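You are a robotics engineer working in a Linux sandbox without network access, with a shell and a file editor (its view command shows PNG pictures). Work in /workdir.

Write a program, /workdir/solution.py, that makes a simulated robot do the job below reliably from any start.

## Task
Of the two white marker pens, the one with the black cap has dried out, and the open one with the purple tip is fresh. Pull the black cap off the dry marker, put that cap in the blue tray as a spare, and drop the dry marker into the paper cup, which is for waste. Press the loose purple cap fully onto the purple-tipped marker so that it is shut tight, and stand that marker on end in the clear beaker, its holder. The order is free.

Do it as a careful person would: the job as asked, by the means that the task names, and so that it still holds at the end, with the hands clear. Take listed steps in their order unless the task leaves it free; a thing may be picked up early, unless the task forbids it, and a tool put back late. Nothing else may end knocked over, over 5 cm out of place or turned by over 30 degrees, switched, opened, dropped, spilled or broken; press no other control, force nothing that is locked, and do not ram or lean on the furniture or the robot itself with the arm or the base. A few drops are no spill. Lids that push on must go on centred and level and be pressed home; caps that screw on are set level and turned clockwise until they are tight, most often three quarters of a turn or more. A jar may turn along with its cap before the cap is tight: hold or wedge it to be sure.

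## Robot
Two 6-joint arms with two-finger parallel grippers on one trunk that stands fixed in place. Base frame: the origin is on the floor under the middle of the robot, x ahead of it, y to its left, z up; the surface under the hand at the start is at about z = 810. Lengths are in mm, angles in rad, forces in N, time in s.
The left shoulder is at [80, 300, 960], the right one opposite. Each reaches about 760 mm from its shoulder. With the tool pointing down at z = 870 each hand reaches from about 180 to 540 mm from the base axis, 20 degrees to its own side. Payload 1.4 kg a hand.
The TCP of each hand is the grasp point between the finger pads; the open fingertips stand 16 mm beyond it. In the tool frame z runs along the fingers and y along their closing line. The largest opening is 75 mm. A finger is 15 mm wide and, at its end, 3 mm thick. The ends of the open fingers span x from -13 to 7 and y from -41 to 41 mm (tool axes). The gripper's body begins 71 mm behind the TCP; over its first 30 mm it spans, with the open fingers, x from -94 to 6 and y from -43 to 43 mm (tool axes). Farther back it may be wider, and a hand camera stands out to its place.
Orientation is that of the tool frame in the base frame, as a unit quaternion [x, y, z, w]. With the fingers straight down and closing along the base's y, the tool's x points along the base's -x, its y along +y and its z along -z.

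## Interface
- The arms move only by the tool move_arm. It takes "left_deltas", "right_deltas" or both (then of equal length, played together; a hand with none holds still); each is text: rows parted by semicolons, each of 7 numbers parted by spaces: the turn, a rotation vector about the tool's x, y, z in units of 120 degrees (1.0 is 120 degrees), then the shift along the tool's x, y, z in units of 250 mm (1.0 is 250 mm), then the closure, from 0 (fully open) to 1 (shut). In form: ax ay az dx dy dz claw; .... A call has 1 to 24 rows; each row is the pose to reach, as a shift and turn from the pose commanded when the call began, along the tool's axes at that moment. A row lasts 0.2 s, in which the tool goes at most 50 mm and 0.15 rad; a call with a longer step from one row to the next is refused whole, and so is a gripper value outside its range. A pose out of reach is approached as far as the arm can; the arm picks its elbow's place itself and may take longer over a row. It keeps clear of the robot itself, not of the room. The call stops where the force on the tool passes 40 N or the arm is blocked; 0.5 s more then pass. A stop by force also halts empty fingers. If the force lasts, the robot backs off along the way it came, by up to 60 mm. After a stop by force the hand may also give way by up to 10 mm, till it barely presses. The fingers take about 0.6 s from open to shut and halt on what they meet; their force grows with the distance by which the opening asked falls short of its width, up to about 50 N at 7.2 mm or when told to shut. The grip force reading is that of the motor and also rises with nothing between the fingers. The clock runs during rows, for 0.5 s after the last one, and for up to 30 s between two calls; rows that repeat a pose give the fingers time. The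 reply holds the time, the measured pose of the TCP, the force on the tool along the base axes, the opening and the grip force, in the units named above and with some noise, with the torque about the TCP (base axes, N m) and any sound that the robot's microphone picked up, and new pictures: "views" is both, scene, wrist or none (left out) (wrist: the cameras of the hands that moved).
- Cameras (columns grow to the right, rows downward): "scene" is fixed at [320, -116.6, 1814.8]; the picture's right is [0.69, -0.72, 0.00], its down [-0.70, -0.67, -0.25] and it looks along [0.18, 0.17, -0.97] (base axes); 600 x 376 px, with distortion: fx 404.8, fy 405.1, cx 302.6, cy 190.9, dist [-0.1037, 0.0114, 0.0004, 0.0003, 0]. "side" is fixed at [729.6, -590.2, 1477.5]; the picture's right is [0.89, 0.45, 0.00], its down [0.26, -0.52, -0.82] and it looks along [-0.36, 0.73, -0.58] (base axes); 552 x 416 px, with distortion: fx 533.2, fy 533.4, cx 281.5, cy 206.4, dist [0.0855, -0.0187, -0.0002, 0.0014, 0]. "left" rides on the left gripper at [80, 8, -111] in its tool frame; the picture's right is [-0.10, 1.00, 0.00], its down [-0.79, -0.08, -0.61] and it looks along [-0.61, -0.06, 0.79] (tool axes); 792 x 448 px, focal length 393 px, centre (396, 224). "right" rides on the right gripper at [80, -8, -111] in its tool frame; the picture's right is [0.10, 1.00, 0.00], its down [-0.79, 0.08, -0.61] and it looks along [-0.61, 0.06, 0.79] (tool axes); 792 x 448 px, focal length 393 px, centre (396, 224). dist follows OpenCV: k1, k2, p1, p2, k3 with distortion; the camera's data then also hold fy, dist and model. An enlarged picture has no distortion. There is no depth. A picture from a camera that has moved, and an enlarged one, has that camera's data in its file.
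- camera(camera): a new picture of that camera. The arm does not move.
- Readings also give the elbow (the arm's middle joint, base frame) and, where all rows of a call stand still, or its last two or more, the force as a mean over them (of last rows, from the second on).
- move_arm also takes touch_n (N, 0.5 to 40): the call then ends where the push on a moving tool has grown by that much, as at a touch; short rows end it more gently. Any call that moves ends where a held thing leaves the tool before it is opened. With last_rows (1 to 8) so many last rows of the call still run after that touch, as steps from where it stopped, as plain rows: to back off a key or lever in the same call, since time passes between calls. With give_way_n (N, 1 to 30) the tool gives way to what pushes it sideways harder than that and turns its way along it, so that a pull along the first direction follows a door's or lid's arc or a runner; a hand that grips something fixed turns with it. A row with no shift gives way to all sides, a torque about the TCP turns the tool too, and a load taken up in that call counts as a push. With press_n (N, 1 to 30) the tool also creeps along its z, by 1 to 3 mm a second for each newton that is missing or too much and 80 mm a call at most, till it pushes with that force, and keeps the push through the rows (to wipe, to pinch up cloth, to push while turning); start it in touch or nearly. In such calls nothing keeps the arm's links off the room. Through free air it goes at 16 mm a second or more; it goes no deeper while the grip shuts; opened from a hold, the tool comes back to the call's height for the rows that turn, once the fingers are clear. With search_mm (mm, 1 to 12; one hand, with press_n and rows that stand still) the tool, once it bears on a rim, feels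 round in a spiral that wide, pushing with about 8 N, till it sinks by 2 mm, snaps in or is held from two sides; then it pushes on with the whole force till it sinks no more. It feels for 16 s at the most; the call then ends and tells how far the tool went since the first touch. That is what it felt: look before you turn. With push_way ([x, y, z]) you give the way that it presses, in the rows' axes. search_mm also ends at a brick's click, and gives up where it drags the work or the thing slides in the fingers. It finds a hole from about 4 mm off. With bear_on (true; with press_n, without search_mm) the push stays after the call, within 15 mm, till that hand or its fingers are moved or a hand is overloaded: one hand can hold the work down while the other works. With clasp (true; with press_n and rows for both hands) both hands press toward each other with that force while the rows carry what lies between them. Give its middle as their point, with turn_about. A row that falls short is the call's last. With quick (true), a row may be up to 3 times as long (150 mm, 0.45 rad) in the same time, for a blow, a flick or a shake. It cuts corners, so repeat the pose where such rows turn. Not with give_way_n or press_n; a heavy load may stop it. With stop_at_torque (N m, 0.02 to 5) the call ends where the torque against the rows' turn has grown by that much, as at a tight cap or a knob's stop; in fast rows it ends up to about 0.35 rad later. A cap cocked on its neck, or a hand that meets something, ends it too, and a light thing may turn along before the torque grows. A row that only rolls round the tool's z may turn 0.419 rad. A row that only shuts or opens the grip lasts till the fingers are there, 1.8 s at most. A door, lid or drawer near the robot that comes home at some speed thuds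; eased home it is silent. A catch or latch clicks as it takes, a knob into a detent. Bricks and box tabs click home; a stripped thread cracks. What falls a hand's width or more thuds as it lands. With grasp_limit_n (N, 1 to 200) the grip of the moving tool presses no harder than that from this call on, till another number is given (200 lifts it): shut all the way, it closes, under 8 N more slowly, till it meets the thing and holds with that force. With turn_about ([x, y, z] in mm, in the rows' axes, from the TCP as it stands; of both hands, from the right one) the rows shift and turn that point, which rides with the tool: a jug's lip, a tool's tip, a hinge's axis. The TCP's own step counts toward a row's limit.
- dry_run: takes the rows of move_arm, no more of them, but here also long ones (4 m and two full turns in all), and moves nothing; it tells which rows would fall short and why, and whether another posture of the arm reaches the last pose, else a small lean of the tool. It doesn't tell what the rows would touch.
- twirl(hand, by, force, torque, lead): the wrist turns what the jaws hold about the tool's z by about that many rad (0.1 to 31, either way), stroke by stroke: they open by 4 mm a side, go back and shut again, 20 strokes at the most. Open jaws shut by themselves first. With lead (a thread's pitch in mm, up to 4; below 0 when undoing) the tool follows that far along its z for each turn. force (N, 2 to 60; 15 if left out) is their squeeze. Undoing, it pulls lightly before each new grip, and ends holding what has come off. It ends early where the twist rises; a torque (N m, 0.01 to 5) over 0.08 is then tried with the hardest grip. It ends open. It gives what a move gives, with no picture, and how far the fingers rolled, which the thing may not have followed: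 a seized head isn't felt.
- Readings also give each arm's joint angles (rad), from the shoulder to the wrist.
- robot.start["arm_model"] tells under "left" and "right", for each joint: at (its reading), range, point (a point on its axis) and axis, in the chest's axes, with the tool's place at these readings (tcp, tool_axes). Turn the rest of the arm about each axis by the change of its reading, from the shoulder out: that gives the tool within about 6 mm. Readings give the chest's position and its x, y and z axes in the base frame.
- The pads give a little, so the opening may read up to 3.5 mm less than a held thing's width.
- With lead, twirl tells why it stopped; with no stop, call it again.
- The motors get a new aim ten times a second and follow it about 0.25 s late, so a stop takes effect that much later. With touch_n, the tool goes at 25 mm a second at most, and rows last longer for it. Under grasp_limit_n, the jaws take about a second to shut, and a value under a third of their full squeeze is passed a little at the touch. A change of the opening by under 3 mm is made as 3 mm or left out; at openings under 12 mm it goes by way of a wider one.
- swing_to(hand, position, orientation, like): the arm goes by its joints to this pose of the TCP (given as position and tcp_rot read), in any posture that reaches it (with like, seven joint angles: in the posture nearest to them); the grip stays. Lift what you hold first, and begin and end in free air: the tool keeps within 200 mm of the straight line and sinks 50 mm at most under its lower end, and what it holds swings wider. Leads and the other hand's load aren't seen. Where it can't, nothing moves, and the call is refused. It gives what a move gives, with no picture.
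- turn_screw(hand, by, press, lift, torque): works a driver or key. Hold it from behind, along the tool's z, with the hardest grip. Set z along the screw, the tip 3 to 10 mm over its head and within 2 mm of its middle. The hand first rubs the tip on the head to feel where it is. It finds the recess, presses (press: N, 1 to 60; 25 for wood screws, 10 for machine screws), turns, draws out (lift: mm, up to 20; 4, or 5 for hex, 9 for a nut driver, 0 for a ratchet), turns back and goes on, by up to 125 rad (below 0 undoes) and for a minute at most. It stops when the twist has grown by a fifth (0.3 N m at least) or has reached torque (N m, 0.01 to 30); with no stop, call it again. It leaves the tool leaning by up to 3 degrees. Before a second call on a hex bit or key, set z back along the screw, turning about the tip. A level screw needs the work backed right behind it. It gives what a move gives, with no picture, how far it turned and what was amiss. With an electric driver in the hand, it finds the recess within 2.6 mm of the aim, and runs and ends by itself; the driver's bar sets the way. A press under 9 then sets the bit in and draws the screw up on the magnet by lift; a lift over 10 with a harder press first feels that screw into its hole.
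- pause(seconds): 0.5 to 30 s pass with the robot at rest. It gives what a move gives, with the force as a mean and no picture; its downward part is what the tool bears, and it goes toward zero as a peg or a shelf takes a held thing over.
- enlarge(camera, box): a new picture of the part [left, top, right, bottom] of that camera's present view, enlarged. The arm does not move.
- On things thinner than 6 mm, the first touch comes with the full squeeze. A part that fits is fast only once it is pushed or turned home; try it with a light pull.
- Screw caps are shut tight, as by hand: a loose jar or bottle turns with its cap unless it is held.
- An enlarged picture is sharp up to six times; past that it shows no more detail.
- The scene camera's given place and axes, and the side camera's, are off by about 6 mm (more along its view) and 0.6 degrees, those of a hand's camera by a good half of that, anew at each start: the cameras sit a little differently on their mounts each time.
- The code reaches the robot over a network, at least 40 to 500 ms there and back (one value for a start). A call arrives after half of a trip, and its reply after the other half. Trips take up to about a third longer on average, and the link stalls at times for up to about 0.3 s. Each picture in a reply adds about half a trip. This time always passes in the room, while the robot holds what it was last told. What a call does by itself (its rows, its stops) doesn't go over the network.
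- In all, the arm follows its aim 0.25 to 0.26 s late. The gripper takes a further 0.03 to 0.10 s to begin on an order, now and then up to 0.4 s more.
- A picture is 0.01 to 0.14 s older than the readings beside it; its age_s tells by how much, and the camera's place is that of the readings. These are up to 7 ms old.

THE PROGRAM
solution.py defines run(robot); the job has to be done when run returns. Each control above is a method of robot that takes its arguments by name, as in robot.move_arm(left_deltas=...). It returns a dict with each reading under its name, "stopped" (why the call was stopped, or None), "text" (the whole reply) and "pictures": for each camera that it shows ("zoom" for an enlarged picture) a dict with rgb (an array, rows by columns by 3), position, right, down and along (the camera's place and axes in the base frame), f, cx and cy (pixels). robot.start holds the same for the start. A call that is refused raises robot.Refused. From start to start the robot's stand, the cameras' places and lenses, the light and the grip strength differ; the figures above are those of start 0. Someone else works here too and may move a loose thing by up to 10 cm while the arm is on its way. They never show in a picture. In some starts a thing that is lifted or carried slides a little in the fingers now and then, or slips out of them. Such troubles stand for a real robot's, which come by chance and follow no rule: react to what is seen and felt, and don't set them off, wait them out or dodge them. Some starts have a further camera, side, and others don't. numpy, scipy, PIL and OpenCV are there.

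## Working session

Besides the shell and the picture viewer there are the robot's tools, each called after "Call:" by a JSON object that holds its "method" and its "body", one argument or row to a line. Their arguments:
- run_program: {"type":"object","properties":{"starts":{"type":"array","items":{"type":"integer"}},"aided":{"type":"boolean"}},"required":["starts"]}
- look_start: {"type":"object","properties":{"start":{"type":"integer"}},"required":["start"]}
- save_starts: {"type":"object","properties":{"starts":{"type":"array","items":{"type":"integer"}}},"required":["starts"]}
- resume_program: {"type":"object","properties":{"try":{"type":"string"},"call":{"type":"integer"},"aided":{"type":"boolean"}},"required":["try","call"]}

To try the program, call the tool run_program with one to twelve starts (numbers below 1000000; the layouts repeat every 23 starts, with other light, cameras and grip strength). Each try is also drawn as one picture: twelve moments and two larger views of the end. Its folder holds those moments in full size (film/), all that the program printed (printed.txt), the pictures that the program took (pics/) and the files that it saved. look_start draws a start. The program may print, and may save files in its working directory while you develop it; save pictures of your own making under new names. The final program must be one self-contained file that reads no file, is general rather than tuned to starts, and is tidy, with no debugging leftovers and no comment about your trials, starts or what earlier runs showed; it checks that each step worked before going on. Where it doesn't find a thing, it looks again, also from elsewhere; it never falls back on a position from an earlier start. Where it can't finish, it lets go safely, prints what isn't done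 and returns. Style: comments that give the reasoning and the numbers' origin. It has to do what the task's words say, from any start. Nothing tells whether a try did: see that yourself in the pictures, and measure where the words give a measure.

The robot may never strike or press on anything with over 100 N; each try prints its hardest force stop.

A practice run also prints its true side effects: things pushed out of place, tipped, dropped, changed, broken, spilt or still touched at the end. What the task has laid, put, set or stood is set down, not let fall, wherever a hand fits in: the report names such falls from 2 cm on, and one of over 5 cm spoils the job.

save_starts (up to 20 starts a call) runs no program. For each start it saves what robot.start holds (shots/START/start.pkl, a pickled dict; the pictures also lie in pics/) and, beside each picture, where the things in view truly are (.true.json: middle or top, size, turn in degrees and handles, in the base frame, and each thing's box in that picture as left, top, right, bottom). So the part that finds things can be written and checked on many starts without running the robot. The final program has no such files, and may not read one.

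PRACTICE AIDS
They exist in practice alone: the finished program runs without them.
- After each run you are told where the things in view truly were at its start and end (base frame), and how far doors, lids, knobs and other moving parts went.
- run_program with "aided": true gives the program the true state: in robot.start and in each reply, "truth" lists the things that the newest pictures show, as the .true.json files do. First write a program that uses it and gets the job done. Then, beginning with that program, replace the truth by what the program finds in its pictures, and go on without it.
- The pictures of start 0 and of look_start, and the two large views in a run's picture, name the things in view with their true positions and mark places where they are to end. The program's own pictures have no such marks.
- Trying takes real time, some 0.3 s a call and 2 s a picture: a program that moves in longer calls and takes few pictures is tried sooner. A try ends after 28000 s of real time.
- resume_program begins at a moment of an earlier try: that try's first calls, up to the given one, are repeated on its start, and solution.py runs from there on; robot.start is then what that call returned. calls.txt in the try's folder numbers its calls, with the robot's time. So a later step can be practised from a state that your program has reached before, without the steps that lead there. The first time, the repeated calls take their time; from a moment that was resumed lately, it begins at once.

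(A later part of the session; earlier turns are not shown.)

```bash
cd /workdir && cat src/fz_calibrate.py src/g_plan.py
```

```text
# ---------------------------------------------------------------- calibration

def landmark(thing):
    """The point of a thing that pictures show most exactly: a marker's shoulder, the middle of a cap or a rim."""
    return thing.rod.point if isinstance(thing, Item) and thing.barrel else thing.centre


class Calibration:
    """Finds what the readings leave out: an offset in each joint, how the arms stand and how the cameras sit.

    Uncorrected, these put the two hands up to 40 mm out of agreement. The things on the desk serve as
    landmarks: only under the right corrections do views from above and from several postures of both
    arms agree on where they are.
    """

    # Usual errors, after the robot's description: of a fixed camera's place and axes (a hand camera's
    # are smaller), of the joints (degrees at the wrist), and of the fingertips at the start (some mm).
    SEAT = np.repeat([6.0, deg(0.6)], 3)
    JOINTS = np.radians([0.7, 0.7, 0.7, 2.5, 2.0, 2.5])
    TIPS = np.full(3, 3.0)
    NOISE = 1.5                                   # by which a ray misses anyway, from the play in the wrist
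    SEARCH = (60, 40, 25, 20, 20)                 # how far off the things may appear, in one view after the other

    def __init__(self, body):
        self.body = body
        self.things = [thing for thing in body.world.things.values() if not isinstance(thing, Tray)]
        self.places = np.reshape([landmark(thing) for thing in self.things], (-1, 3))
        self.overhead = camera_pose(body.overhead)
        self.given = {arm: (copy.copy(arm.chain), arm.mount) for arm in body.arms}
        # The unknowns, each as a multiple of its usual size; the landmarks' heights are known.
        self.sizes = np.r_[self.SEAT, np.tile(np.r_[self.SEAT / 3, self.JOINTS, self.TIPS], 2), np.full(2 * len(self.things), 30.0)]
        self.unknowns = np.zeros(len(self.sizes))
        self.views = []
        self.note(None, body.overhead, dict(enumerate(self.places)))

    def note(self, arm, pic, seen):
        """Keep the directions in which a camera (arm is None for the overhead one) has seen landmarks."""
        rays = apply(inverse(camera_pose(pic)), np.reshape(list(seen.values()), (-1, 3)))
        self.views.append((arm, arm and arm.reading, list(seen), rays / np.linalg.norm(rays, axis=1)[:, None]))

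    def unpack(self, unknowns):
        """The overhead camera's pose; by arm its offsets, its shift and its camera's mount; the landmarks' places."""
        def seated(C, error):
            return C @ pose(rot(error[3:6]), error[:3])

        overhead, *errors, shifts = np.split(unknowns * self.sizes, [6, 21, 36])
        arms = {}
        for (arm, (chain, mount)), error in zip(self.given.items(), errors):
            offsets, tips = error[6:12], error[12:]
            arms[arm] = offsets, tips - (chain.turned(arm.first, offsets) - arm.first)[:3, 3], seated(mount, error)
        return seated(self.overhead, overhead), arms, self.places + shifts.reshape(-1, 2) @ np.eye(2, 3)

    def misses(self, unknowns):
        """By how much each ray passes its landmark, as a multiple of the noise."""
        overhead, arms, places = self.unpack(unknowns)
        misses = []
        for arm, reading, indices, rays in self.views:
            C = overhead
            if arm:
                offsets, shift, mount = arms[arm]
                C = shifted(self.given[arm][0].turned(reading, offsets), shift) @ mount
            misses.append(np.cross(apply(inverse(C), places[indices]), rays))
        return np.vstack(misses) / self.NOISE

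    def solve(self):
        """Least squares that trust far misses less and less, since a thing may have been moved meanwhile."""
        identity = np.eye(len(self.unknowns))
        for scale in (20, 8, 4, 2, 2):
            misses = self.misses(self.unknowns)
            weights = 1 / np.sqrt(1 + np.sum(misses ** 2, 1, keepdims=True) / scale ** 2)
            slopes = np.array([((self.misses(self.unknowns + 1e-4 * e) - misses) * weights).ravel() / 1e-4 for e in identity])
            self.unknowns -= np.linalg.solve(slopes @ slopes.T + identity, slopes @ (misses * weights).ravel() + self.unknowns)
        overhead, arms, _ = self.unpack(self.unknowns)
        self.body.overhead = mounted(self.body.overhead, overhead)
        for arm, corrections in arms.items():
            arm.adjust(*corrections)

    def visible(self, arm, T):
        eye = arm.eye(T)
        return in_picture(eye, self.places, 50) & ~hidden_by(self.places, eye['position'], arm.balls(T), 20)

    def viewpoints(self, arm):
        """Hand poses from which most landmarks show, each with the information that it gives on the offsets."""
        random, middle, found = self.body.random, self.places.mean(0), []
        for _ in range(20000):
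            eye = middle + random.uniform([-250, -250, 160], [0, 250, 320])
            target = middle + random.uniform([-100, -150, -50], [100, 150, -50])
            T = pose(frame(target - eye, random.normal(size=3)), eye) @ inverse(arm.mount)
            if arm.chain.margin(T) > 0.15 and self.body.world.clearance(arm.balls(T)) > self.body.room + 5:
                points = self.places[self.visible(arm, T)]
                if len(points) > len(self.places) / 2:
                    moves = [np.cross(unit(p - eye), arm.chain.jacobian(arm.angles(T), p)[:3].T).T for p in points]
                    slopes = np.c_[np.vstack(moves) * self.JOINTS, np.vstack([np.cross(unit(p - eye), np.diag(self.TIPS)).T for p in points])]
                    found.append((T, slopes.T @ slopes))
            if len(found) == 150:
                break
        return found

    def locate(self, arm, pic, thing, search):
        """A thing as the hand's camera shows it, or None."""
        if not in_picture(pic, landmark(thing), 10):
            return None
        if isinstance(thing, Vessel):
            centre, clarity, _ = fit_rim(pic, thing.centre, thing.radius)
            return thing._replace(centre=centre) if clarity > 0.3 else None
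        view = View(pic, thing.centre, np.ptp(thing.span) + 2 * search + 20, 3.0)
        fit = fit_rod(view, thing.shape, thing.rod, Doubt(search, None, 15, 0.03, 0.11), arm.balls(arm.pose))
        return thing.placed(fit.rod) if fit.quality > CLEAR else None

    def observe(self, arm, search):
        """Note the landmarks that the hand's camera shows; tells whether there were any."""
        taken, count = self.body.picture(arm.name), 0
        # Markers and caps can be found from afar; after them the rims are near their expected places.
        for kind in (Item, Vessel):
            pic, seen = mounted(taken, camera_pose(arm.eye())), {}
            for k, shift in enumerate(self.unpack(self.unknowns)[2] - self.places):
                if isinstance(self.things[k], kind):
                    thing = self.locate(arm, pic, self.things[k].shifted(shift), search)
                    if thing and not hidden_by(landmark(thing)[None], pic['position'], arm.balls(arm.pose), 4)[0]:
                        seen[k] = landmark(thing)
            if not seen:
                break
            self.note(arm, pic, seen)
            self.solve()
            count += len(seen)
        return count > 1

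    def examine(self, arm):
        """Take an arm through the postures that add most to what is known of it."""
        options, known, search = self.viewpoints(arm), np.eye(9), list(self.SEARCH)
        for _ in range(min(2 * len(search), len(options))):
            T, information = options.pop(int(np.argmax([np.linalg.slogdet(known + added)[1] for _, added in options])))
            with contextlib.suppress(Setback):
                self.body.travel(arm, T, tolerance=30)
                if self.observe(arm, search[0]):
                    known += information
                    del search[0]
            if not search:
                return
        raise Setback(f'the {arm.name} camera found too few landmarks')


# ---------------------------------------------------------------- choosing poses

HOVER = 50.0                      # height over a grasp from which the hand camera sees the thing well
FINGERTIP = np.array([0.0, 0.0, 16.0])


class Grasp(namedtuple('Grasp', 'arm turn lean spot opening')):
    """A way to take a thing off the desk.

    turn gives the camera's side: its heading for a standing cap, otherwise its angle from the
    thing's axis. spot is the place along the axis that the fingertips go to.
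    """

    def pose(self, item):
        target = item.rod.at(self.spot)
        if item.standing:
            R = leaning(heading(self.turn), self.lean)
            return pose(R, target - R @ FINGERTIP)
        R = leaning(rot(self.turn * UP) @ item.rod.axis, self.lean)
        lowest = (self.arm.finger_points(self.opening) @ R[2]).min()
        return pose(R, np.r_[(target - R @ FINGERTIP)[:2], DESK + 1 - lowest])

    def held(self, item):
        """The thing in the tool frame once the fingers have centred it."""
        return item.placed(item.rod.moved(inverse(self.pose(item))))

    def room(self, world, item, ignore=()):
        T, skip = self.pose(item), [item.name, *ignore]
        centres, radii = self.arm.balls(T, self.opening)
        tips = np.linalg.norm(centres - T[:3, 3], axis=1) < 45
        # Neighbours are located relative to the thing itself, so the fingertips may pass them closely.
        return min(world.clearance((centres[tips], radii[tips]), skip, desk=False) + 8,
                   world.clearance((centres[~tips], radii[~tips]), skip),
                   world.clearance(self.arm.balls(shifted(T, HOVER * UP), self.opening), skip))


def fit_to_meet(held):
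    """Whether a thing is held so that the two hands can work on it together."""
    along, _, outward = held.rod.axis
    if not held.barrel:                           # the hand's camera has to watch the neck go into the mouth
        return along < -0.2 and outward < 0.2
    # The end that the other hand comes to must not slope back towards this one's body.
    return held.by_cap and outward < 0.4 if held.capped else outward > -0.2


def plan_grasps(body, item, arms, spots, suits=lambda held: True, ignore=(), least=9):
    """The feasible grasps, best first: much room round the hand and in the joints, and a moderate lean.

    A marker is taken at one of the spots along its axis, a cap by its middle.
    """
    leans = np.radians([-30, -20, -10, 0, 10, 20, 30, 38, 45])
    if item.standing:
        styles = list(itertools.product(np.arange(0, 2 * np.pi, deg(15)), np.radians([20, 30, 40]), [CAP / 2], (42, 32)))
    else:
        styles = list(itertools.product((0, np.pi), leans, spots if item.barrel else [CAP / 2], (42, 32)))
        if not item.barrel:                       # a cap that has rolled up against something can be taken by its ends
            styles += itertools.product((-np.pi / 2, np.pi / 2), [deg(-40), *leans], [CAP / 2], [62])
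    found = []
    for arm, style in itertools.product(arms, styles):
        grasp = Grasp(arm, *style)
        T, held = grasp.pose(item), grasp.held(item)
        slack = min(arm.chain.margin(T), arm.chain.margin(shifted(T, HOVER * UP)))
        if slack < 0.1 or not suits(held):
            continue
        room = grasp.room(body.world, item, ignore)
        if room > least:
            awkward = abs(grasp.lean - deg(30) * item.standing) + (held.width == CAP) + 0.3 * body.misses[grasp[:4]]
            found.append((min(room, 30) / 20 + min(slack, 0.35) / 0.35 + (grasp.opening - held.width) / 40 - awkward, grasp))
    return [grasp for _, grasp in sorted(found, key=lambda f: -f[0])]


def far_end(held):
    """A held marker as a Rod whose point is the end that lies farther from the hand, its axis pointing there."""
    start, stop = held.span
    if np.linalg.norm(held.rod.at(stop)) > np.linalg.norm(held.rod.at(start)):
        return Rod(held.rod.at(stop), held.rod.axis)
    return held.rod.reversed(start)


def plan_insertion(body, arm, held, name, near=None):
    """Hand poses that lower a marker end first into the cup or the beaker, or None if there are none.

    The wrist cannot point down from high up, so the marker comes in at a slant and is raised
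    upright on the way. With near, only paths that begin about there are wanted.
    """
    vessel, foot = body.world.things[name], far_end(held)
    floor = DESK + FLOORS[name]
    towards = flat(arm.chain.foot - vessel.centre)
    # In the beaker the marker has to stand and be set down; the cup is only for waste.
    slants, fall = ((0, 6), 12) if name == 'beaker' else ((0, 8, 15), 40)
    heights = np.linspace(vessel.centre[2] + 25, floor + 8, 12)
    best, best_score = None, -np.inf
    for swing, roll, first, last in itertools.product((0, -0.6, 0.6), np.arange(12) * np.pi / 6, (0, 15, 30, 45, 60), slants):
        side = rot(swing * UP) @ towards
        path = []
        for k, height in enumerate(heights):
            slant = deg(last + (first - last) * (1 - k / (len(heights) - 1)) ** 1.5)
            down = -UP * math.cos(slant) - side * math.sin(slant)
            aside = min(max(vessel.centre[2] - height, 0) * math.tan(slant) / 2, 10)
            goal = Rod(np.r_[vessel.centre[:2], height] - aside * side, down)
            path.append(hand_for(foot, goal, rot(roll * down) @ np.cross(UP, side)))
            if arm.chain.margin(path[-1]) < 0.08 or (k == 0 and near is not None and apart(path[0], near)[1] > 0.45):
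                break
        else:
            slack = min(map(arm.chain.margin, path))
            score = min(slack, 0.25) / 0.25 - first / 100 - last / 10
            if score + 1.5 < best_score:
                continue
            rooms = [min(body.world.clearance(arm.balls(T, held.width + PLAY), hollow=name),
                         body.world.clearance(held.placed(held.rod.moved(T)).balls(), hollow=name, desk=False)) for T in path]
            count = next((k for k, room in enumerate(rooms) if room < 9), len(path))
            if count and heights[count - 1] - floor - 8 <= fall:
                score += min(*rooms[:count], 22) / 15 - (heights[count - 1] - heights[-1]) / 15
                if score > best_score:
                    best, best_score = path[:count], score
    return best


def plan_vantage(body, arm, marks, sights, distance, taken):
    """A pose from which a hand's camera sees as many of the marks as can be, or None.

    It looks roughly along one of the sights and from that distance; the arm keeps out of the taken space (balls).
    """
    random, found = body.random, []
    over_fingers = rot([-0.33, 0, 0])             # they leave the picture free from 8 to 30 degrees above its middle
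    for _ in range(8000):
        sight = unit(random.choice(sights) + random.uniform(0.3, 0.7) * unit(random.normal(size=3)))      # within 45 degrees
        eye = marks.mean(0) - random.uniform(0.7, 1.3) * distance * sight
        T = pose(frame(sight, random.normal(size=3)) @ over_fingers, eye) @ inverse(arm.mount)
        if arm.chain.margin(T) > 0.15:
            balls = body.solid(arm, T)
            seen = in_picture(arm.eye(T), marks, 8) & ~hidden_by(marks, eye, balls, 7)
            found.append((20 * seen.mean() - np.abs(arm.angles(T) - arm.angles(arm.command)).sum(), T, balls))
    for _, T, balls in sorted(found, key=lambda f: -f[0]):
        if body.world.clearance(balls) > body.room + 20 and separation(balls, taken) > 70:
            return T
    return None


def plan_laying(body, arm, held, places, floor, hollow=None, fall=16):
    """Hand poses that lay a held thing down at one of the places: one for each heading of the hand, the best first."""
    best = {}
    for turn, lean in itertools.product(np.arange(12) * np.pi / 6, np.radians([-38, -25, -12, 0, 12, 22, 30, 40])):
        R = leaning(heading(turn), lean)
        item = held.placed(held.rod.moved(pose(R, np.zeros(3))))
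        sunk = min(item.lowest(), (arm.finger_points(held.width + PLAY) @ R[2]).min())
        # How far its middle drops once it is let go; a cap may also be stood on its mouth.
        stands = not item.barrel and item.rod.axis[2] > 0.985
        drop = item.centre[2] - sunk - (CAP / 2 if stands else RADIUS)
        if drop > fall:
            continue
        for rank, place in enumerate(places):
            T = pose(R, np.r_[(place - item.centre)[:2], floor - sunk])
            slack = min(arm.chain.margin(T), arm.chain.margin(shifted(T, 95 * UP if hollow else HOVER * UP)))
            if slack > 0.08:
                centres, radii = arm.balls(T, held.width + PLAY)
                far = np.linalg.norm(centres - T[:3, 3], axis=1) > 60
                room = min(body.world.clearance(joined((centres, radii), item.shifted(T[:3, 3]).balls()), hollow=hollow, desk=False),
                           body.world.clearance((centres[far], radii[far]), hollow=hollow) + 10)
                score = min(room, 40) / 20 + min(slack, 0.25) / 0.25 - drop / 8 - rank / 10
                if room > 18 and (turn not in best or score > best[turn][0]):
                    best[turn] = score, T
    return [T for _, T in sorted(best.values(), key=lambda pair: -pair[0])]
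```

```bash
cd /workdir && cat src/h_couple.py src/i_lookout.py
```

```text
# ---------------------------------------------------------------- a marker in one hand, its cap in the other

FORCE = 30.0                      # push fits take up to about 25 N; a call stops at 40 N
FLEX = 0.7                        # mm per N by which the two arms together give way without their readings showing it


def plan_meeting(body, pen_arm, pen, cap_arm, cap, middle, sense):
    """Poses, by arm, that hold marker and cap on one line, to push (sense 1) or to pull (-1); None if there are none.

    Wanted are room in the joints even under load, room for the hands to spring back, a free sight
    from above, and a camera on the cap's hand that sees the joint from a second direction.
    """
    above = body.overhead['position']
    lying = [thing.balls()[0] for thing in body.world.things.values() if isinstance(thing, Item)]
    found = []

    def options(arm, held, line, outward, watch):
        e1, e2, _ = frame(line.axis, UP).T
        for roll in np.arange(18) * np.pi / 9 + body.random.uniform(0, np.pi / 9):
            T = hand_for(held.rod, line, math.cos(roll) * e1 + math.sin(roll) * e2)
            q = arm.chain.joints(T)
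            if arm.chain.slack(q) < 0.15:
                continue
            strained = arm.strained(q, line.point, -sense * FORCE * outward)
            away = arm.chain.joints(shifted(T, 55 * outward))
            slack = min(map(arm.chain.slack, (q, strained, away)))
            if slack > 0.08:
                balls = arm.balls(T, 2 * RADIUS)
                swept = [body.solid(arm, arm.chain.tool_at(k), held) for k in [q, away] + [strained] * (sense < 0)]
                room = body.world.clearance(joined(*swept))
                if room > 22:
                    yield T, balls, min(slack, 0.3) / 0.3, min(room, 45) / 45, hidden_by(watch, above, balls, 10).mean()

    for _ in range(150):
        point = middle + body.random.uniform([-15, -80, 60], [80, 80, 190])
        axis = rot(body.random.uniform([-0.35, 0, -0.7], [0.35, 0, 0.7])) @ [0, -pen_arm.side, 0]
        line = Rod(point, axis)
        watch = line.at(np.array([-45, -30, -15, 0, 8]))
        if not in_picture(body.overhead, watch, 25).all():
            continue
        # Another marker in the background would add false edges.
        backdrop = any(hidden_by(centres, above, (watch, np.full(len(watch), 20.0)), 0).any() for centres in lying)
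        pens = list(options(pen_arm, pen, line, -axis, watch))
        for one, other in itertools.product(pens, options(cap_arm, cap, line, axis, watch) if pens else []):
            # Low and far from the desk's front edge is best, in case something slips out.
            score = min(one[2], other[2]) + min(one[3], other[3]) - abs(axis[2]) / 2 + (point[0] - point[2]) / 200
            if sense > 0:
                sights = [np.cross(axis, eye - point) for eye in (above, cap_arm.eye(other[0])['position'])]
                score += 2 * min(math.sin(angle_between(*sights)), 0.9) - 4 * (one[4] + other[4]) - backdrop
            found.append((score, one[:2], other[:2]))
    for _, (pen_pose, pen_balls), (cap_pose, cap_balls) in sorted(found, key=lambda f: -f[0])[:400]:
        if separation(pen_balls, cap_balls) > 20:
            return {pen_arm: pen_pose, cap_arm: cap_pose}
    return None


class Coupling:
    """Two hands that hold a marker and its cap on one line."""

    def __init__(self, body, pen_arm, cap_arm):
        self.body, self.pen, self.cap = body, pen_arm, cap_arm
        self.errors = {}                          # by camera: where it shows the cap, less where that is thought to be
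        self.mark_rest()

    def mark_rest(self):
        """Note the poses, and the commands' lead over them, while the hands bear no load."""
        self.line, self.rest, self.closing = self.cap.carried().rod, self.cap.pose.copy(), self.pen.pose[:3, 1].copy()
        self.lead = {arm: arm.angles(arm.command) - arm.angles(arm.pose) for arm in (self.pen, self.cap)}

    def misfit(self):
        """The gap from shoulder to mouth, and how far the neck's end is off the cap's axis."""
        pen, cap = self.pen.carried().rod, self.cap.carried().rod
        aside = pen.at(NECK) - cap.point
        return (cap.point - pen.point) @ cap.axis, aside - (aside @ cap.axis) * cap.axis

    def gap(self):
        return self.misfit()[0]

    def measure(self):
        """Find from two cameras how the marker lies relative to the cap.

        Each camera sees both from the same wrong place, so its own error drops out of the difference.
        """
        pen, cap = self.pen.carried().rod, self.cap.carried().rod
        colour, gap = self.cap.held.colour, self.gap()
        barrel, neck, nib = marker_shape(colour, False)
        front = [barrel._replace(start=-40, free=()), neck] + [nib] * bool(gap > NIB + 3)
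        # If the cap was taken lying down, the marker only enters the hand camera's picture when it is near.
        in_sight = gap < NIB + 15 or in_picture(self.cap.eye(), pen.at(-8))
        prior = pen.at(NECK) - cap.point
        rows, shifts, normals, turns, leans = [], [], [], [], []
        for camera in (self.cap.name, 'scene') if in_sight else ('scene',):
            known, own = camera in self.errors, camera == self.cap.name
            error = self.errors.get(camera, np.zeros(3))
            centres, radii = self.pen.balls(self.pen.pose) if own else self.body.blockers()
            view = self.body.close_up(camera, (pen.at(-35) + cap.at(CAP)) / 2 + error, gap + (110 if known else 135))
            doubt = Doubt(10 if known else 24, None, 4 if own else 1, 0.02, 0.11)
            # The pads hold the cap square to the closing line, which is the turn that the hand's camera would see.
            in_hand = Doubt(4 if known else 14, None, 3, 0.03, 0)
            seen_cap = fit_rod(view, cap_shape(colour), cap.shifted(error), in_hand if own else doubt, (centres + error, radii))
            error = seen_cap.rod.point - cap.point
            seen_pen = fit_rod(view, front, pen.shifted(error), doubt._replace(yaw=0.11 if known else 0.22), (centres + error, radii))
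            if min(seen_cap.quality, seen_pen.quality) < 0.35:
                self.errors = {}
                raise Setback(f'the {camera} camera does not show marker and cap clearly')
            self.errors[camera] = error
            sight = unit(seen_cap.rod.point - view.eye)
            normal = unit(np.cross(sight, cap.axis))
            for direction in (normal, 0.5 * np.cross(normal, sight)):       # ends are seen less exactly than sides
                rows.append(direction)
                shifts.append(direction @ (seen_pen.rod.at(NECK) - seen_cap.rod.point - prior))
            normals.append(normal)
            turns.append(normal @ (seen_pen.rod.axis - seen_cap.rod.axis - pen.axis + cap.axis))
            leans.append(normal @ (seen_cap.rod.axis - cap.axis))
        offset = prior + np.linalg.lstsq(rows, shifts, rcond=None)[0]
        turn, lean = np.linalg.lstsq(normals, np.transpose([turns, leans]), rcond=0.2)[0].T
        in_hand = self.errors[self.cap.name] if in_sight else np.zeros(3)
        self.errors = {camera: error - in_hand for camera, error in self.errors.items()}
        cap, axis = Rod(cap.point + in_hand, unit(cap.axis + lean)), unit(pen.axis + lean + turn)
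        self.cap.believe(cap)
        self.pen.believe(Rod(cap.point + offset - NECK * axis, axis))

    def pen_pose(self, gap, aside=0.0, tilt=0.0):
        """The pose of the marker's hand that leaves a gap, the neck's end off to one side and the axis tilted."""
        axis = unit(self.line.axis + tilt)
        return hand_for(self.pen.held.rod, Rod(self.line.at(NECK - gap) + aside - NECK * axis, axis), self.closing)

    def drive(self, gap, push, aside=0.0, tilt=0.0, sideways=0.0):
        """Aim at such a pose while the marker presses on the cap with push along the line, plus sideways.

        The joints are springs. Aiming them past their places by torque over stiffness makes equal
        and opposite forces without bending the hands out of line. Returns the gap as read.
        """
        force = push * self.line.axis + sideways
        self.body.glide({arm: arm.chain.tool_at(arm.strained(arm.angles(T), self.line.point, sign * force) + self.lead[arm])
                         for arm, T, sign in ((self.pen, self.pen_pose(gap, aside, tilt), 1), (self.cap, self.rest, -1))},
                        step=12.0, rest=1)
        self.body.check_grips()
        return self.gap()

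    def approach(self, gap, aside, tilt, tolerance=0.9):
        """Move the marker to such a pose while it touches nothing."""
        self.mark_rest()
        self.body.reach({self.pen: self.pen_pose(gap, aside, tilt)}, step=8.0, tolerance=tolerance)
        self.body.check_grips()

    def line_up(self, gap, aside, tilt):
        """Approach and measure in turn; tells whether the pose was reached, at least roughly."""
        for _ in range(3):
            self.approach(gap, aside, tilt)
            self.measure()
            miss = np.linalg.norm(self.misfit()[1] - aside)
            if miss < 2.0 or gap < NIB and miss > RADIUS - 2:         # the latter: the tip is beside the cap
                break
        return miss < 4.5

    def slide_in(self, leading, aside, tilt):
        """Dip the neck's leading edge into the mouth, slide it to the wall, straighten up and push lightly."""
        self.approach(NECK + 2, aside, tilt)
        self.mark_rest()
        self.drive(NECK - 0.5, 0, aside, tilt)
        self.drive(NECK - 1.5, 2, aside, tilt)
        for slide in (1.5, 3.0):
            gap = self.drive(NECK - 3, 2.5, 0.0, tilt, slide * leading)
        for share in (0.6, 0.3, 0.0):
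            gap = self.drive(max(gap - 1, 7), 3, 0.0, share * tilt, 3 * share * leading)
        return self.drive(max(gap - 1, 0), 4) < 5

    def enter(self, turn):
        """Try to get the neck into the cap, from one side; tells whether it went in.

        The fit is far closer than the arms can aim. So the neck comes in tilted by 8 degrees, which lets
        its leading edge dip into the mouth; slid sideways, that edge meets the wall where the two are centred.
        """
        e1, e2, _ = frame(self.line.axis, UP).T
        leading = math.cos(turn) * e1 + math.sin(turn) * e2
        aside, tilt = -1.8 * leading, -0.14 * leading
        tip_centred = (NECK - NIB) * tilt         # the felt tip has to pass the mouth first
        if self.line_up(NIB + 8, tip_centred, tilt):
            self.approach(NIB - 2, tip_centred, tilt, tolerance=3)
            if self.line_up(NECK + 5, aside, tilt) and self.slide_in(leading, aside, tilt):
                return True
        self.withdraw(NIB + 8)
        self.measure()
        return False

    def withdraw(self, gap):
        """Draw the tip out of the cap in short steps, along the line."""
        for between_gap in np.linspace(max(self.gap(), NECK), gap, 3):
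            self.drive(between_gap, 0)

    def part(self):
        """Get the two clear of each other, however far the neck is in; tells whether they are."""
        if self.gap() < NECK - 4:
            return self.pull()
        self.withdraw(max(self.gap(), NIB + 25))
        return True

    def press(self, most=FORCE + 4):
        """Press ever harder, till one step past the snap of the cap going home; returns the force reached."""
        self.body.heard, gap, reached = '', min(self.gap(), 3), 0
        with contextlib.suppress(Halted):         # friction adds to the force reading, which may then end the call
            for push in (8, 13, 18, 22, 25, 28, 31, 34):
                snapped = 'snap' in self.body.heard
                if push <= most:
                    gap, reached = self.drive(gap - 0.5 * FLEX * (push - reached), push), push
                if snapped:
                    break
            self.drive(gap + 0.5 * FLEX * reached, reached / 2)
        self.drive(0, 0)
        return reached

    def holds(self):
        """Whether the two stay together under 3 N of pull: less than the weakest fit takes, but a loose cap slides off."""
        before = self.gap()
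        for _ in range(2):
            gap = self.drive(self.gap(), -3)
        together = gap - before < 3 * FLEX + 7
        self.drive(before if together else gap, 0)
        return together

    def pull(self):
        """Pull ever harder until the two part, since the hands then spring back by as much as they were loaded."""
        start = gap = self.gap()
        with contextlib.suppress(Halted):
            for pull in np.arange(3, FORCE + 5, 2.0):
                gap = self.drive(min(gap, start + FLEX * pull), -pull)
                if gap - start > FLEX * pull + NECK:
                    break
        if self.gap() - start < FLEX * pull + NECK:
            self.drive(start + FLEX * pull / 2, -pull / 2)
            self.drive(start, 0)
            return False
        if self.gap() < NIB + 25:
            self.withdraw(NIB + 25)
        return True


# ---------------------------------------------------------------- keeping the world up to date

class Lookout:
    """Finds the things on the desk: a rough search in a whole picture, then a fit in an enlarged one."""

    def __init__(self, body):
        self.body, self.world = body, body.world
        self.first = None                         # the first overhead picture that showed the dry marker, and that marker
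        self.bare = {}                            # by vessel: the edges within its rim when it was first seen, empty
        self.glimpse = None                       # as much of the tray as the latest search for it has shown
        self.mirages = []                         # places at which a look from close by has found nothing

    def hidden(self, points, camera='scene', balls=None):
        """Which points lie outside a camera's picture, or behind the arms and what they hold."""
        data, balls = self.body.camera_data(camera), balls or joined(*map(self.body.solid, self.body.arms))
        return hidden_by(points, data['position'], balls, 12) | ~in_picture(data, points)

    def survey(self, names, camera, pic):
        """Look for the named things in a camera's picture. What is hidden keeps its place; what is not found is forgotten."""
        markers = functools.cache(lambda: marker_candidates(pic, self.world))
        for name in names:
            old = self.world.things.get(name)
            colour, _, kind = name.rpartition(' ')
            if old and (camera != 'scene' or self.hidden(old.marks()).mean() > (0.35 if kind in VESSELS else 0.1)):
                continue
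            if kind == 'tray':
                self.glimpse = find_tray(pic)
                found = [self.glimpse] if self.glimpse and self.glimpse.whole else []
            elif kind == 'marker':
                found = self.markers(camera, colour, pic, old, markers)
            elif kind == 'cap':
                found = self.caps(camera, colour, pic, old)
            else:
                found = self.vessels(camera, name, pic)
            thing = next(filter(None, found), None)
            self.world.enter(name, None if thing and self.within_home(name, thing, pic['position']) else thing)
            if thing and camera == 'scene':
                if name in VESSELS and name not in self.bare:
                    self.bare[name] = self.edges_within(thing)
                if name == 'black marker' and self.first is None:
                    self.first = pic, thing

    def within_home(self, name, item, eye):
        """Whether a thing that seems to lie on the desk is in its container, or shows through its opening."""
        home = self.world.things.get(HOMES.get(name))
        if home is None:
            return False
        at_rim = item.centre + (eye - item.centre) * (home.centre[2] - item.centre[2]) / (eye[2] - item.centre[2])
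        return home.contains(item.centre) or home.contains(at_rim)

    def edges_within(self, vessel):
        """The area of clear edges within a vessel's rim, in mm2; a marker that stands in it adds 250 or more."""
        centre = vessel.centre
        plan = Plan(self.body.enlarged('scene', centre, 170), centre[2], 1.0, centre[:2] - 50, centre[:2] + 50)
        inside = np.linalg.norm(plan.places - centre, axis=-1) < vessel.radius - 6
        return int((ndimage.gaussian_gradient_magnitude(plan.maps['white'], 1.0)[inside] > 0.04).sum())

    def occupied(self, name, camera, pic):
        """Whether a camera shows something new in a container."""
        home = self.world.things.get(name)
        if home is None:
            return False
        if name == 'tray':
            return any(map(home.contains, self.spots(camera, 'black', pic)))
        return camera == 'scene' and not self.hidden(home.marks()).any() and self.edges_within(home) > self.bare.get(name, 0) + 130

    def spots(self, camera, colour, pic):
        """The patches in a picture that could be a loose cap, without those on the robot or on the furniture."""
        return [spot for spot in spot_candidates(pic, colour, self.world)
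                if not self.hidden(spot[None], camera)[0] and not self.fixture(camera, colour, pic, spot)]

    def fixture(self, camera, colour, pic, spot):
        """Whether a black spot in an overhead picture was dark from the start, as knobs, sockets and handles are."""
        if (camera, colour) != ('scene', 'black') or self.first is None or self.first[1].distance(spot[None])[0] < 20:
            return False
        then, now = (sample(colour_maps(p['rgb'])['white'], project(pic, spot[None]))[0] for p in (self.first[0], pic))
        return then - now < 0.3

    def vessels(self, camera, name, pic):
        _, radius, foot = VESSELS[name]
        old, cup = self.world.containers.get(name), name != 'cup' and self.world.things.get('cup')
        for guess in vessel_candidates(pic, name, old):
            if (cup and cup.distance(guess[None])[0] < radius - 12
                    or self.hidden(Vessel(guess, radius, foot).marks(), camera).mean() > 0.5):
                continue
            centre, clarity, warmth = fit_rim(self.body.enlarged(camera, guess, 170), guess, radius)
            stayed = old and np.linalg.norm(centre - old.centre) < 8
            # Where it could be either vessel: the paper cup is cream inside, while the desk shows through the beaker.
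            if clarity > (0.25 if stayed else 0.35) and (stayed or cup or (warmth > 0.06) == (name == 'cup')):
                yield Vessel(centre, radius, foot)

    def tray_unmoved(self, camera):
        """Whether a line just inside the tray's rim is still blue wherever a camera sees it."""
        tray, pic = self.world.things['tray'], self.body.picture(camera)
        steps = np.linspace(-1, 1, 9)
        line = np.array([(a, b) for a in steps for b in steps if max(abs(a), abs(b)) == 1])
        points = tray.centre + line * (tray.half - 22) @ tray.axes
        points = points[~self.hidden(points, camera)]
        return len(points) == 0 or (~is_blue(sample(pic['rgb'], project(pic, points)))).sum() < 4

    def best_fit(self, camera, items, reach):
        """Of several things that may lie at one place, the one that fits best, if it shows whole and fits well."""
        if any(self.hidden(item.marks(), camera).mean() > 0.1 for item in items):
            return None
        view = self.body.close_up(camera, items[0].centre, np.ptp(items[0].span) + 2 * reach + 30)
        fits = [(fit_rod(view, item.shape, item.rod, Doubt(reach, UP, 0.3, 0.005, 0.0 if item.standing else 0.14),
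                         self.body.blockers()), item) for item in items]
        fit, item = max(fits, key=lambda pair: pair[0].quality)
        if fit.quality < CLEAR + 0.1:             # a search tries many places, so it has to be stricter
            return None
        if sum(np.linalg.norm(place - item.placed(fit.rod).centre) < 12 for place in self.mirages) > 1:
            return None
        return item.placed(right_way_round(view, fit.rod) if item.name == 'purple cap' and not item.standing else fit.rod)

    def markers(self, camera, colour, pic, old, candidates):
        def fit(rod):
            return self.best_fit(camera, [Item(rod, colour, True, capped) for capped in (True, False)], 12)

        if old:
            yield fit(old.rod)
        yield from (fit(rod) for rod in candidates()[colour] if not self.fixture(camera, colour, pic, rod.at(NECK / 2)))

    def caps(self, camera, colour, pic, old):
        if old:
            yield self.best_fit(camera, [old], 8)
        marker = self.world.things.get(colour + ' marker')
        for spot in self.spots(camera, colour, pic)[:12]:
            if marker and marker.distance(spot[None])[0] < 2:
                continue
            middle = np.r_[spot[:2], DESK + RADIUS]
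            rods = [Rod(np.r_[spot[:2], DESK], UP)] + [Rod(middle - CAP / 2 * heading(a), heading(a)) for a in np.arange(12) * np.pi / 12]
            yield self.best_fit(camera, [Item(rod, colour, False, True) for rod in rods], 10)

    def sight(self, arm, item):
        """The thing as the hand's camera shows it from close by."""
        view = self.body.close_up(arm.name, item.centre, np.ptp(item.span) + 70)
        fit = fit_rod(view, item.shape, item.rod, Doubt(24, UP, 5, 0.06, 0.11), arm.balls(arm.pose))
        if fit.quality < 0.45:
            self.mirages.append(item.centre)
            raise Setback(f'the {item.name} is no longer where it was')
        # The thing rests on the desk; a height or a tilt in the fit is the hand's own error.
        middle, axis = fit.rod.at(sum(item.span) / 2), item.rod.axis if item.standing else flat(fit.rod.axis)
        return item.placed(Rod(np.r_[middle[:2], item.centre[2]] - sum(item.span) / 2 * axis, axis))

    def carries(self, arm, shape):
        """Whether the overhead camera or the hand's own shows a part of this shape on what the hand holds."""
        rod = arm.carried().rod
        centre = rod.at((shape[0].start + shape[-1].stop) / 2)
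        return any(fit_rod(self.body.close_up(camera, centre, 150), shape, rod, Doubt(20, None, 3, 0.03, 0.16),
                           self.body.blockers()).quality > CLEAR
                   for camera in ('scene', arm.name) if in_picture(self.body.camera_data(camera), centre))
```

```bash
cd /workdir && sed -n 1,330p src/j_job.py
```

```text
# ---------------------------------------------------------------- the steps

class Hands:
    """The steps that the job is made of. Each checks its result and raises a Setback if that is wanting."""

    BY_CAP, BY_BARREL = [24], [-68, -55, -42]     # places along a marker's axis

    def __init__(self, robot):
        self.world = World()
        self.body = Body(robot, self.world)
        self.lookout = Lookout(self.body)
        self.middle = None                        # a place on the desk that both arms reach
        self.ready = set()                        # names of the things that only have to be taken home
        self.leads_home = {}                      # by kind of grasp: whether it gets a thing home, as the desk was last seen

    # ---- getting out of the way

    def rise(self, arm):
        """Go up over the tallest thing: straight as far as the wrist allows, and on from there by the shoulder."""
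        body, path = self.body, [arm.command]
        while arm.lowest(path[-1]) < ALOFT + 5 and len(path) < 24:
            steps = shifted(path[-1], 15 * UP), arm.chain.turned(path[-1], np.array([0, -0.03, 0, 0, 0, 0]))
            steps = [T for T in steps if arm.chain.margin(T) > min(arm.chain.margin(path[0]) - 0.001, 0.03)
                     and separation(body.solid(arm, T), body.solid(body.other(arm))) > 15]
            if not steps:
                break
            path.append(steps[0])
        body.play({arm: path[1:]})

    def park(self, arm):
        """Swing an arm out to its side, where it hides nothing on the desk from above."""
        out = heading(arm.side * deg(60))
        goal = pose(leaning(-out, deg(10)), np.r_[(arm.chain.foot + 240 * out)[:2], 975])
        if apart(arm.pose, goal)[0] > 40:
            self.body.travel(arm, goal, tolerance=40)

    def park_free_arms(self):
        for arm in self.body.arms:
            if not arm.held:
                self.park(arm)

    def stand_by(self, arm, needed):
        """Leave the needed space to the other arm.

        What is held waits well within the desk and only just over the vessels' height, in case it slips out.
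        """
        if not arm.held:
            return self.park(arm)
        if separation(self.body.solid(arm), needed) > 70:
            return None
        options = []
        for x, y, turn, lean in itertools.product((-25, 15, 55), (150, 200, 250, 300, 350), (-1, -0.5, 0, 0.5, 1), (10, 30, 50, 70)):
            place = np.array([self.middle[0] + x, arm.side * y, ALOFT])
            T = pose(leaning(rot(turn * UP) @ (arm.chain.foot - place), deg(lean)), place)
            T = shifted(T, (ALOFT - arm.lowest(T)) * UP)
            if arm.chain.margin(T) > 0.15:
                balls = self.body.solid(arm, T)
                room, centre = self.world.clearance(balls), arm.carried(T).centre
                outside = abs(centre[1] - np.clip(centre[1], *self.world.bounds[:, 1]))
                merit = (x - centre[2] - outside) / 6 - 8 * apart(arm.pose, T)[1]
                if room > 25:
                    options.append((min(room, separation(balls, needed) - 30, 40) + merit, T))
        if not options:
            raise Setback(f'no place for the {arm.name} arm to wait')
        return self.body.travel(arm, max(options, key=lambda option: option[0])[1], tolerance=8)

    def back_off(self, arm, distance, directions):
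        """Go straight by the one of the directions that leaves most room."""
        def merit(direction):
            T = shifted(arm.command, distance * direction)
            return min(arm.chain.margin(T), 0.06) * 1000 + min(self.world.clearance(arm.balls(T)), 25)

        self.body.shift(arm, distance * max(map(unit, directions), key=merit), step=15)

    def let_go(self, arm, directions):
        self.body.release(arm)
        self.back_off(arm, 55, directions)

    # ---- single things

    def grasps_for(self, item, arm):
        """The grasps that suit what is to be done with a thing next, best first."""
        if item.name in self.ready:               # a marker by either end, so that the other reaches into the vessel
            for grasp in plan_grasps(self.body, item, [arm], [-76, 28 if item.capped else -20]):
                kind = item.name, item.standing, *grasp[:4]
                if kind not in self.leads_home:
                    self.leads_home[kind] = bool(self.plan_delivery(arm, grasp.held(item)))
                if self.leads_home[kind]:
                    yield grasp
        elif item.capped:
            yield from plan_grasps(self.body, item, [arm], self.BY_CAP, fit_to_meet)
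        else:                                     # its cap is taken before it, and so is not in the way
            yield from plan_grasps(self.body, item, [arm], self.BY_BARREL, fit_to_meet, ignore=['purple cap'])

    def pick(self, item, grasp):
        body, arm = self.body, grasp.arm
        above = shifted(grasp.pose(item), HOVER * UP)
        body.misses[grasp[:4]] += 1               # until it has worked, so that a setback leads to another grasp
        self.stand_by(body.other(arm), joined(*(arm.balls(shifted(above, height * UP)) for height in (-HOVER, 0, 80))))
        arm.opening = grasp.opening
        vessels = VESSELS.keys() & self.world.things.keys()
        for T, tolerance in ((body.aloft(arm, above), 20), (above, 3)):       # the hand sinks between the vessels by stages
            body.travel(arm, T, tolerance)
            self.lookout.survey(VESSELS, 'scene', body.picture('scene'))
            if not vessels <= self.world.things.keys() or grasp.room(self.world, item) < 3:
                raise Setback(f'something has been moved near the {item.name}')
        try:
            for height in (25, 0):
                item = self.lookout.sight(arm, item)
                goal = grasp.pose(item)
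                body.reach({arm: shifted(goal, (height or 8 * (not item.standing)) * UP)}, tolerance=2)
            if not item.standing:
                body.lower(arm, 15)
                if arm.pose[2, 3] > goal[2, 3] + 9:
                    raise Setback(f'the fingers landed on the {item.name}')
            body.seize(arm, grasp.held(item))
            body.misses[grasp[:4]] -= 1
        finally:
            self.world.things.pop(item.name)
            body.shift(arm, (above[2, 3] + 10 - arm.command[2, 3]) * UP, step=15)
        body.check_grips()

    def lay_down(self, arm, goal, height):
        """Lower the hand from over goal until the thing or a finger touches, and let go."""
        self.body.reach({arm: shifted(goal, 12 * UP)}, tolerance=4)
        self.body.lower(arm, 22)
        self.body.check_grips()
        self.body.release(arm)
        self.body.shift(arm, height * UP, step=15)

    def put_aside(self, arm):
        """Lay what a hand holds on a free part of the desk that both arms reach."""
        places = [self.middle + [x, y, 0] for y in (0, 40, -40, 80, -80, 130, -130) for x in (0, 40)]
        goals = plan_laying(self.body, arm, arm.held, places, DESK)
        other = self.body.other(arm)
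        # A marker that is held end on can't be laid flat. It changes hands, or is set on one end and sinks from there.
        if not goals and arm.held.barrel and arm.held.by_cap and not other.held:
            self.take_barrel(arm, 1)
            return self.hand_over(arm, other)
        goals = goals or plan_laying(self.body, arm, arm.held, places, DESK, fall=35)[:3]
        if not goals:
            raise Setback(f'no place to lay the {arm.held.name}')

        def laid(T):
            item = arm.carried(T)
            axis = UP if item.standing else flat(item.rod.axis)
            return item.placed(Rod(np.r_[item.rod.point[:2], DESK + RADIUS * (not item.standing)], axis))

        # It should come to lie so that either hand has a few ways to take it again.
        goal = max(goals, key=lambda T: sum(1 for taker in self.body.arms for _ in itertools.islice(self.grasps_for(laid(T), taker), 4)))
        item = laid(goal)
        self.stand_by(other, arm.balls(goal))
        self.body.travel(arm, shifted(goal, HOVER * UP))
        self.lay_down(arm, goal, HOVER + 10)
        self.world.things[item.name] = item
        return self.park(arm)

    def plan_delivery(self, arm, held):
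        """The poses by which a hand brings a thing into its home, from over it to down in it, or None."""
        home = HOMES[held.name]
        if home not in self.world.things:
            return None
        if home != 'tray':
            return plan_insertion(self.body, arm, held, home)
        tray = self.world.things[home]
        towards = flat(arm.chain.foot - tray.centre)
        goals = plan_laying(self.body, arm, held, [tray.centre + d * towards for d in (0, 20, 40)], DESK + FLOORS[home], home)
        return [shifted(goals[0], 95 * UP), goals[0]] if goals else None

    def watch(self, arm, T, needed):
        """Post the other hand so that it sees from the side what this one will hold at T; tells whether that worked."""
        body, other, item = self.body, self.body.other(arm), arm.carried(T)
        skyward = np.linspace(item.centre, body.overhead['position'], 20), np.zeros(20)       # the sight from above stays free
        marks = np.vstack([item.marks() + 30 * side * np.cross(item.rod.axis, T[:3, 1]) for side in (-1, 1)])
        vantage = plan_vantage(body, other, marks, [T[:3, 1], -T[:3, 1]], 330, joined(needed, body.solid(arm), skyward))
        if vantage is not None:
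            body.travel(other, vantage, tolerance=20)
        return vantage is not None

    def locate_held(self, arm):
        """See from the side, with the other hand's camera, whether a marker has slid or turned between the pads."""
        item, (centres, radii) = arm.carried(), self.body.blockers()
        view = self.body.close_up(self.body.other(arm).name, item.centre, 200)
        fit = fit_rod(view, item.shape, item.rod, Doubt(28, arm.pose[:3, 1], 6, 0.02, 0.4), (centres, radii + 4))
        seen = item.placed(fit.rod.moved(inverse(arm.pose)))
        # Up to about 12 mm are put down to what is left of the two arms' errors.
        if fit.quality > CLEAR and np.linalg.norm(far_end(seen).point - far_end(arm.held).point) > 12:
            arm.held = seen

    def confirm(self, arm, name):
        """Make sure that a vessel still stands where it did, drawing the hand aside if that hides it."""
        vessel = self.world.things[name]
        if self.lookout.hidden(vessel.marks()).mean() > 0.25:
            for T in (shifted(arm.pose, d * heading(a)) for d in (50, 90, 130, 170) for a in np.arange(8) * np.pi / 4):
                if (arm.chain.margin(T) > 0.1 and self.lookout.hidden(vessel.marks(), balls=self.body.solid(arm, T)).mean() < 0.2
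                        and self.world.clearance(self.body.solid(arm, T)) > 20):
                    self.body.travel(arm, T, tolerance=20)
                    break
        seen = next(self.lookout.vessels('scene', name, self.body.picture('scene')), None)
        self.world.enter(name, seen)
        if not seen or np.linalg.norm(seen.centre - vessel.centre) > 14:
            raise Setback(f'the {name} is no longer where it was')

    def deliver(self, arm, path):
        """Bring what a hand holds into its home, and let go of it there."""
        body, home = self.body, HOMES[arm.held.name]
        other, needed = body.other(arm), joined(body.solid(arm, path[0]), body.solid(arm, path[-1]))
        watched = arm.held.barrel and not other.held and self.watch(arm, path[0], needed)
        if not watched:
            self.stand_by(other, needed)
        body.travel(arm, path[0])
        if home == 'tray':
            if not all(map(self.lookout.tray_unmoved, ('scene', arm.name))):
                del self.world.things[home]
                raise Setback('the tray is no longer where it was')
            return self.lay_down(arm, path[-1], 100)
        if watched:
            self.locate_held(arm)
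        self.confirm(arm, home)
        path = plan_insertion(body, arm, arm.held, home, path[0])
        if path is None:
            raise Setback(f'no way into the {home}')
        body.travel(arm, path[0])
        for first in range(1, len(path), 4):
            part = path[first:first + 4]
            body.play({arm: [body.corrected(arm, between(A, B, t)) for A, B in zip(path[first - 1:], part) for t in (0.5, 1)]})
            body.settle({arm: part[-1]}, 4)
        body.lower(arm, 35 if home == 'beaker' else 6)
        body.check_grips()
        back = -arm.pose[:3, 2]
        return self.let_go(arm, [UP + back, UP, back])

    # ---- marker and cap together

    def hand_over(self, giver, keeper):
        """Leave a capped marker that both hands hold to one of them."""
        keeper.held = keeper.held._replace(barrel=True, capped=True)
        self.let_go(giver, [-giver.pose[:3, 2]])

    def untangle(self, coupling):
        """After a setback between the two hands: part them, and find out what each has got."""
        pen, cap = coupling.pen, coupling.cap
        if pen.held and cap.held:
            if not coupling.part():
                self.hand_over(pen, cap)
            return
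        for arm in (pen, cap):
            if not arm.held:
                self.let_go(arm, [-arm.pose[:3, 2]])
        for arm, shape in ((pen, lambda colour: cap_shape(colour)), (cap, lambda colour: marker_shape(colour, True)[:1])):
            if arm.held and self.lookout.carries(arm, shape(arm.held.colour)):
                arm.held = arm.held._replace(barrel=True, capped=True)

    def bring_together(self, pen_arm, cap_arm):
        """Hold an open marker and its cap on one line, some way apart."""
        poses = plan_meeting(self.body, pen_arm, pen_arm.held, cap_arm, cap_arm.held, self.middle, 1)
        if poses is None:
            self.put_aside(pen_arm)
            raise Setback('the hands have no place to meet')
        start = shifted(poses[pen_arm], -55 * cap_arm.carried(poses[cap_arm]).rod.axis)
        self.stand_by(cap_arm, self.body.solid(pen_arm, start))
        self.body.travel(pen_arm, start)
        self.body.travel(cap_arm, poses[cap_arm])
        return Coupling(self.body, pen_arm, cap_arm)

    def take_barrel(self, cap_arm, sense):
        """With the free hand, take the barrel of a marker that hangs by its cap."""
        body, pen_arm = self.body, self.body.other(cap_arm)
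        whole = cap_arm.held
        cap = whole._replace(barrel=False)
        for slant in np.radians([60, 45, 75, 30]):
            axis = np.array([math.sin(slant), 0, math.cos(slant)])
            pen = whole._replace(rod=Rod([-3, 0, 2] + (BARREL - 18) * axis, axis), capped=False)
            if slant == deg(30) or self.plan_delivery(pen_arm, pen):
                poses = plan_meeting(body, pen_arm, pen, cap_arm, cap, self.middle, sense)
                if poses:
                    break
        else:
            raise Setback('the hands have no place to meet')
        self.park(pen_arm)
        body.travel(cap_arm, poses[cap_arm])
        line, closing = cap_arm.carried().rod, poses[pen_arm][:3, 1]
        pen_arm.opening = 50
        body.travel(pen_arm, hand_for(pen.rod, line.shifted(-50 * line.axis), closing))
        barrel = [Part('white', -BARREL, -10, RADIUS, (-1,), ())]
        try:
            for distance in (25, 0):
                view = body.close_up(pen_arm.name, line.at(-55), 150)
                fit = fit_rod(view, barrel, line, Doubt(20, None, 6, 0.03, 0.11), body.blockers())
                if fit.quality < CLEAR:
                    raise Setback(f'the barrel of the {whole.name} is not where it should be')
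                line = fit.rod
                body.reach({pen_arm: hand_for(pen.rod, line.shifted(-distance * line.axis), closing)}, tolerance=2)
            body.check_grips()
            body.seize(pen_arm, pen)
        except Setback:
            self.let_go(pen_arm, [-line.axis])
            raise
        cap_arm.held = cap
        return Coupling(body, pen_arm, cap_arm)

    def shut(self, coupling, joined_already):
        """Put the cap on, press it home, and leave the marker to a hand that can take it to the beaker."""
        try:
            if joined_already:
                coupling.pen.believe(coupling.line)
            else:
                coupling.measure()
                if not any(coupling.enter(turn) for turn in np.arange(4) * 2.4):
                    raise Setback('the neck did not go into the cap')
            force = coupling.press()
            snapped = 'snap' in self.body.heard
            if not (snapped or force >= 25) or not coupling.holds():
                raise Setback('the purple cap did not go home')
            coupling.press(min(force, 25))        # in case the trial pull has eased it
        except Setback:
            self.untangle(coupling)
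            raise
        self.ready.add('purple marker')
        whole = coupling.pen.held._replace(capped=True)
        if self.plan_delivery(coupling.cap, whole.placed(coupling.cap.held.rod)):
            self.hand_over(coupling.pen, coupling.cap)
        else:
            self.hand_over(coupling.cap, coupling.pen)

    def uncap(self, coupling):
        pen = coupling.pen.held
        coupling.pen.believe(coupling.line)       # the two arms' readings disagree by some mm
```

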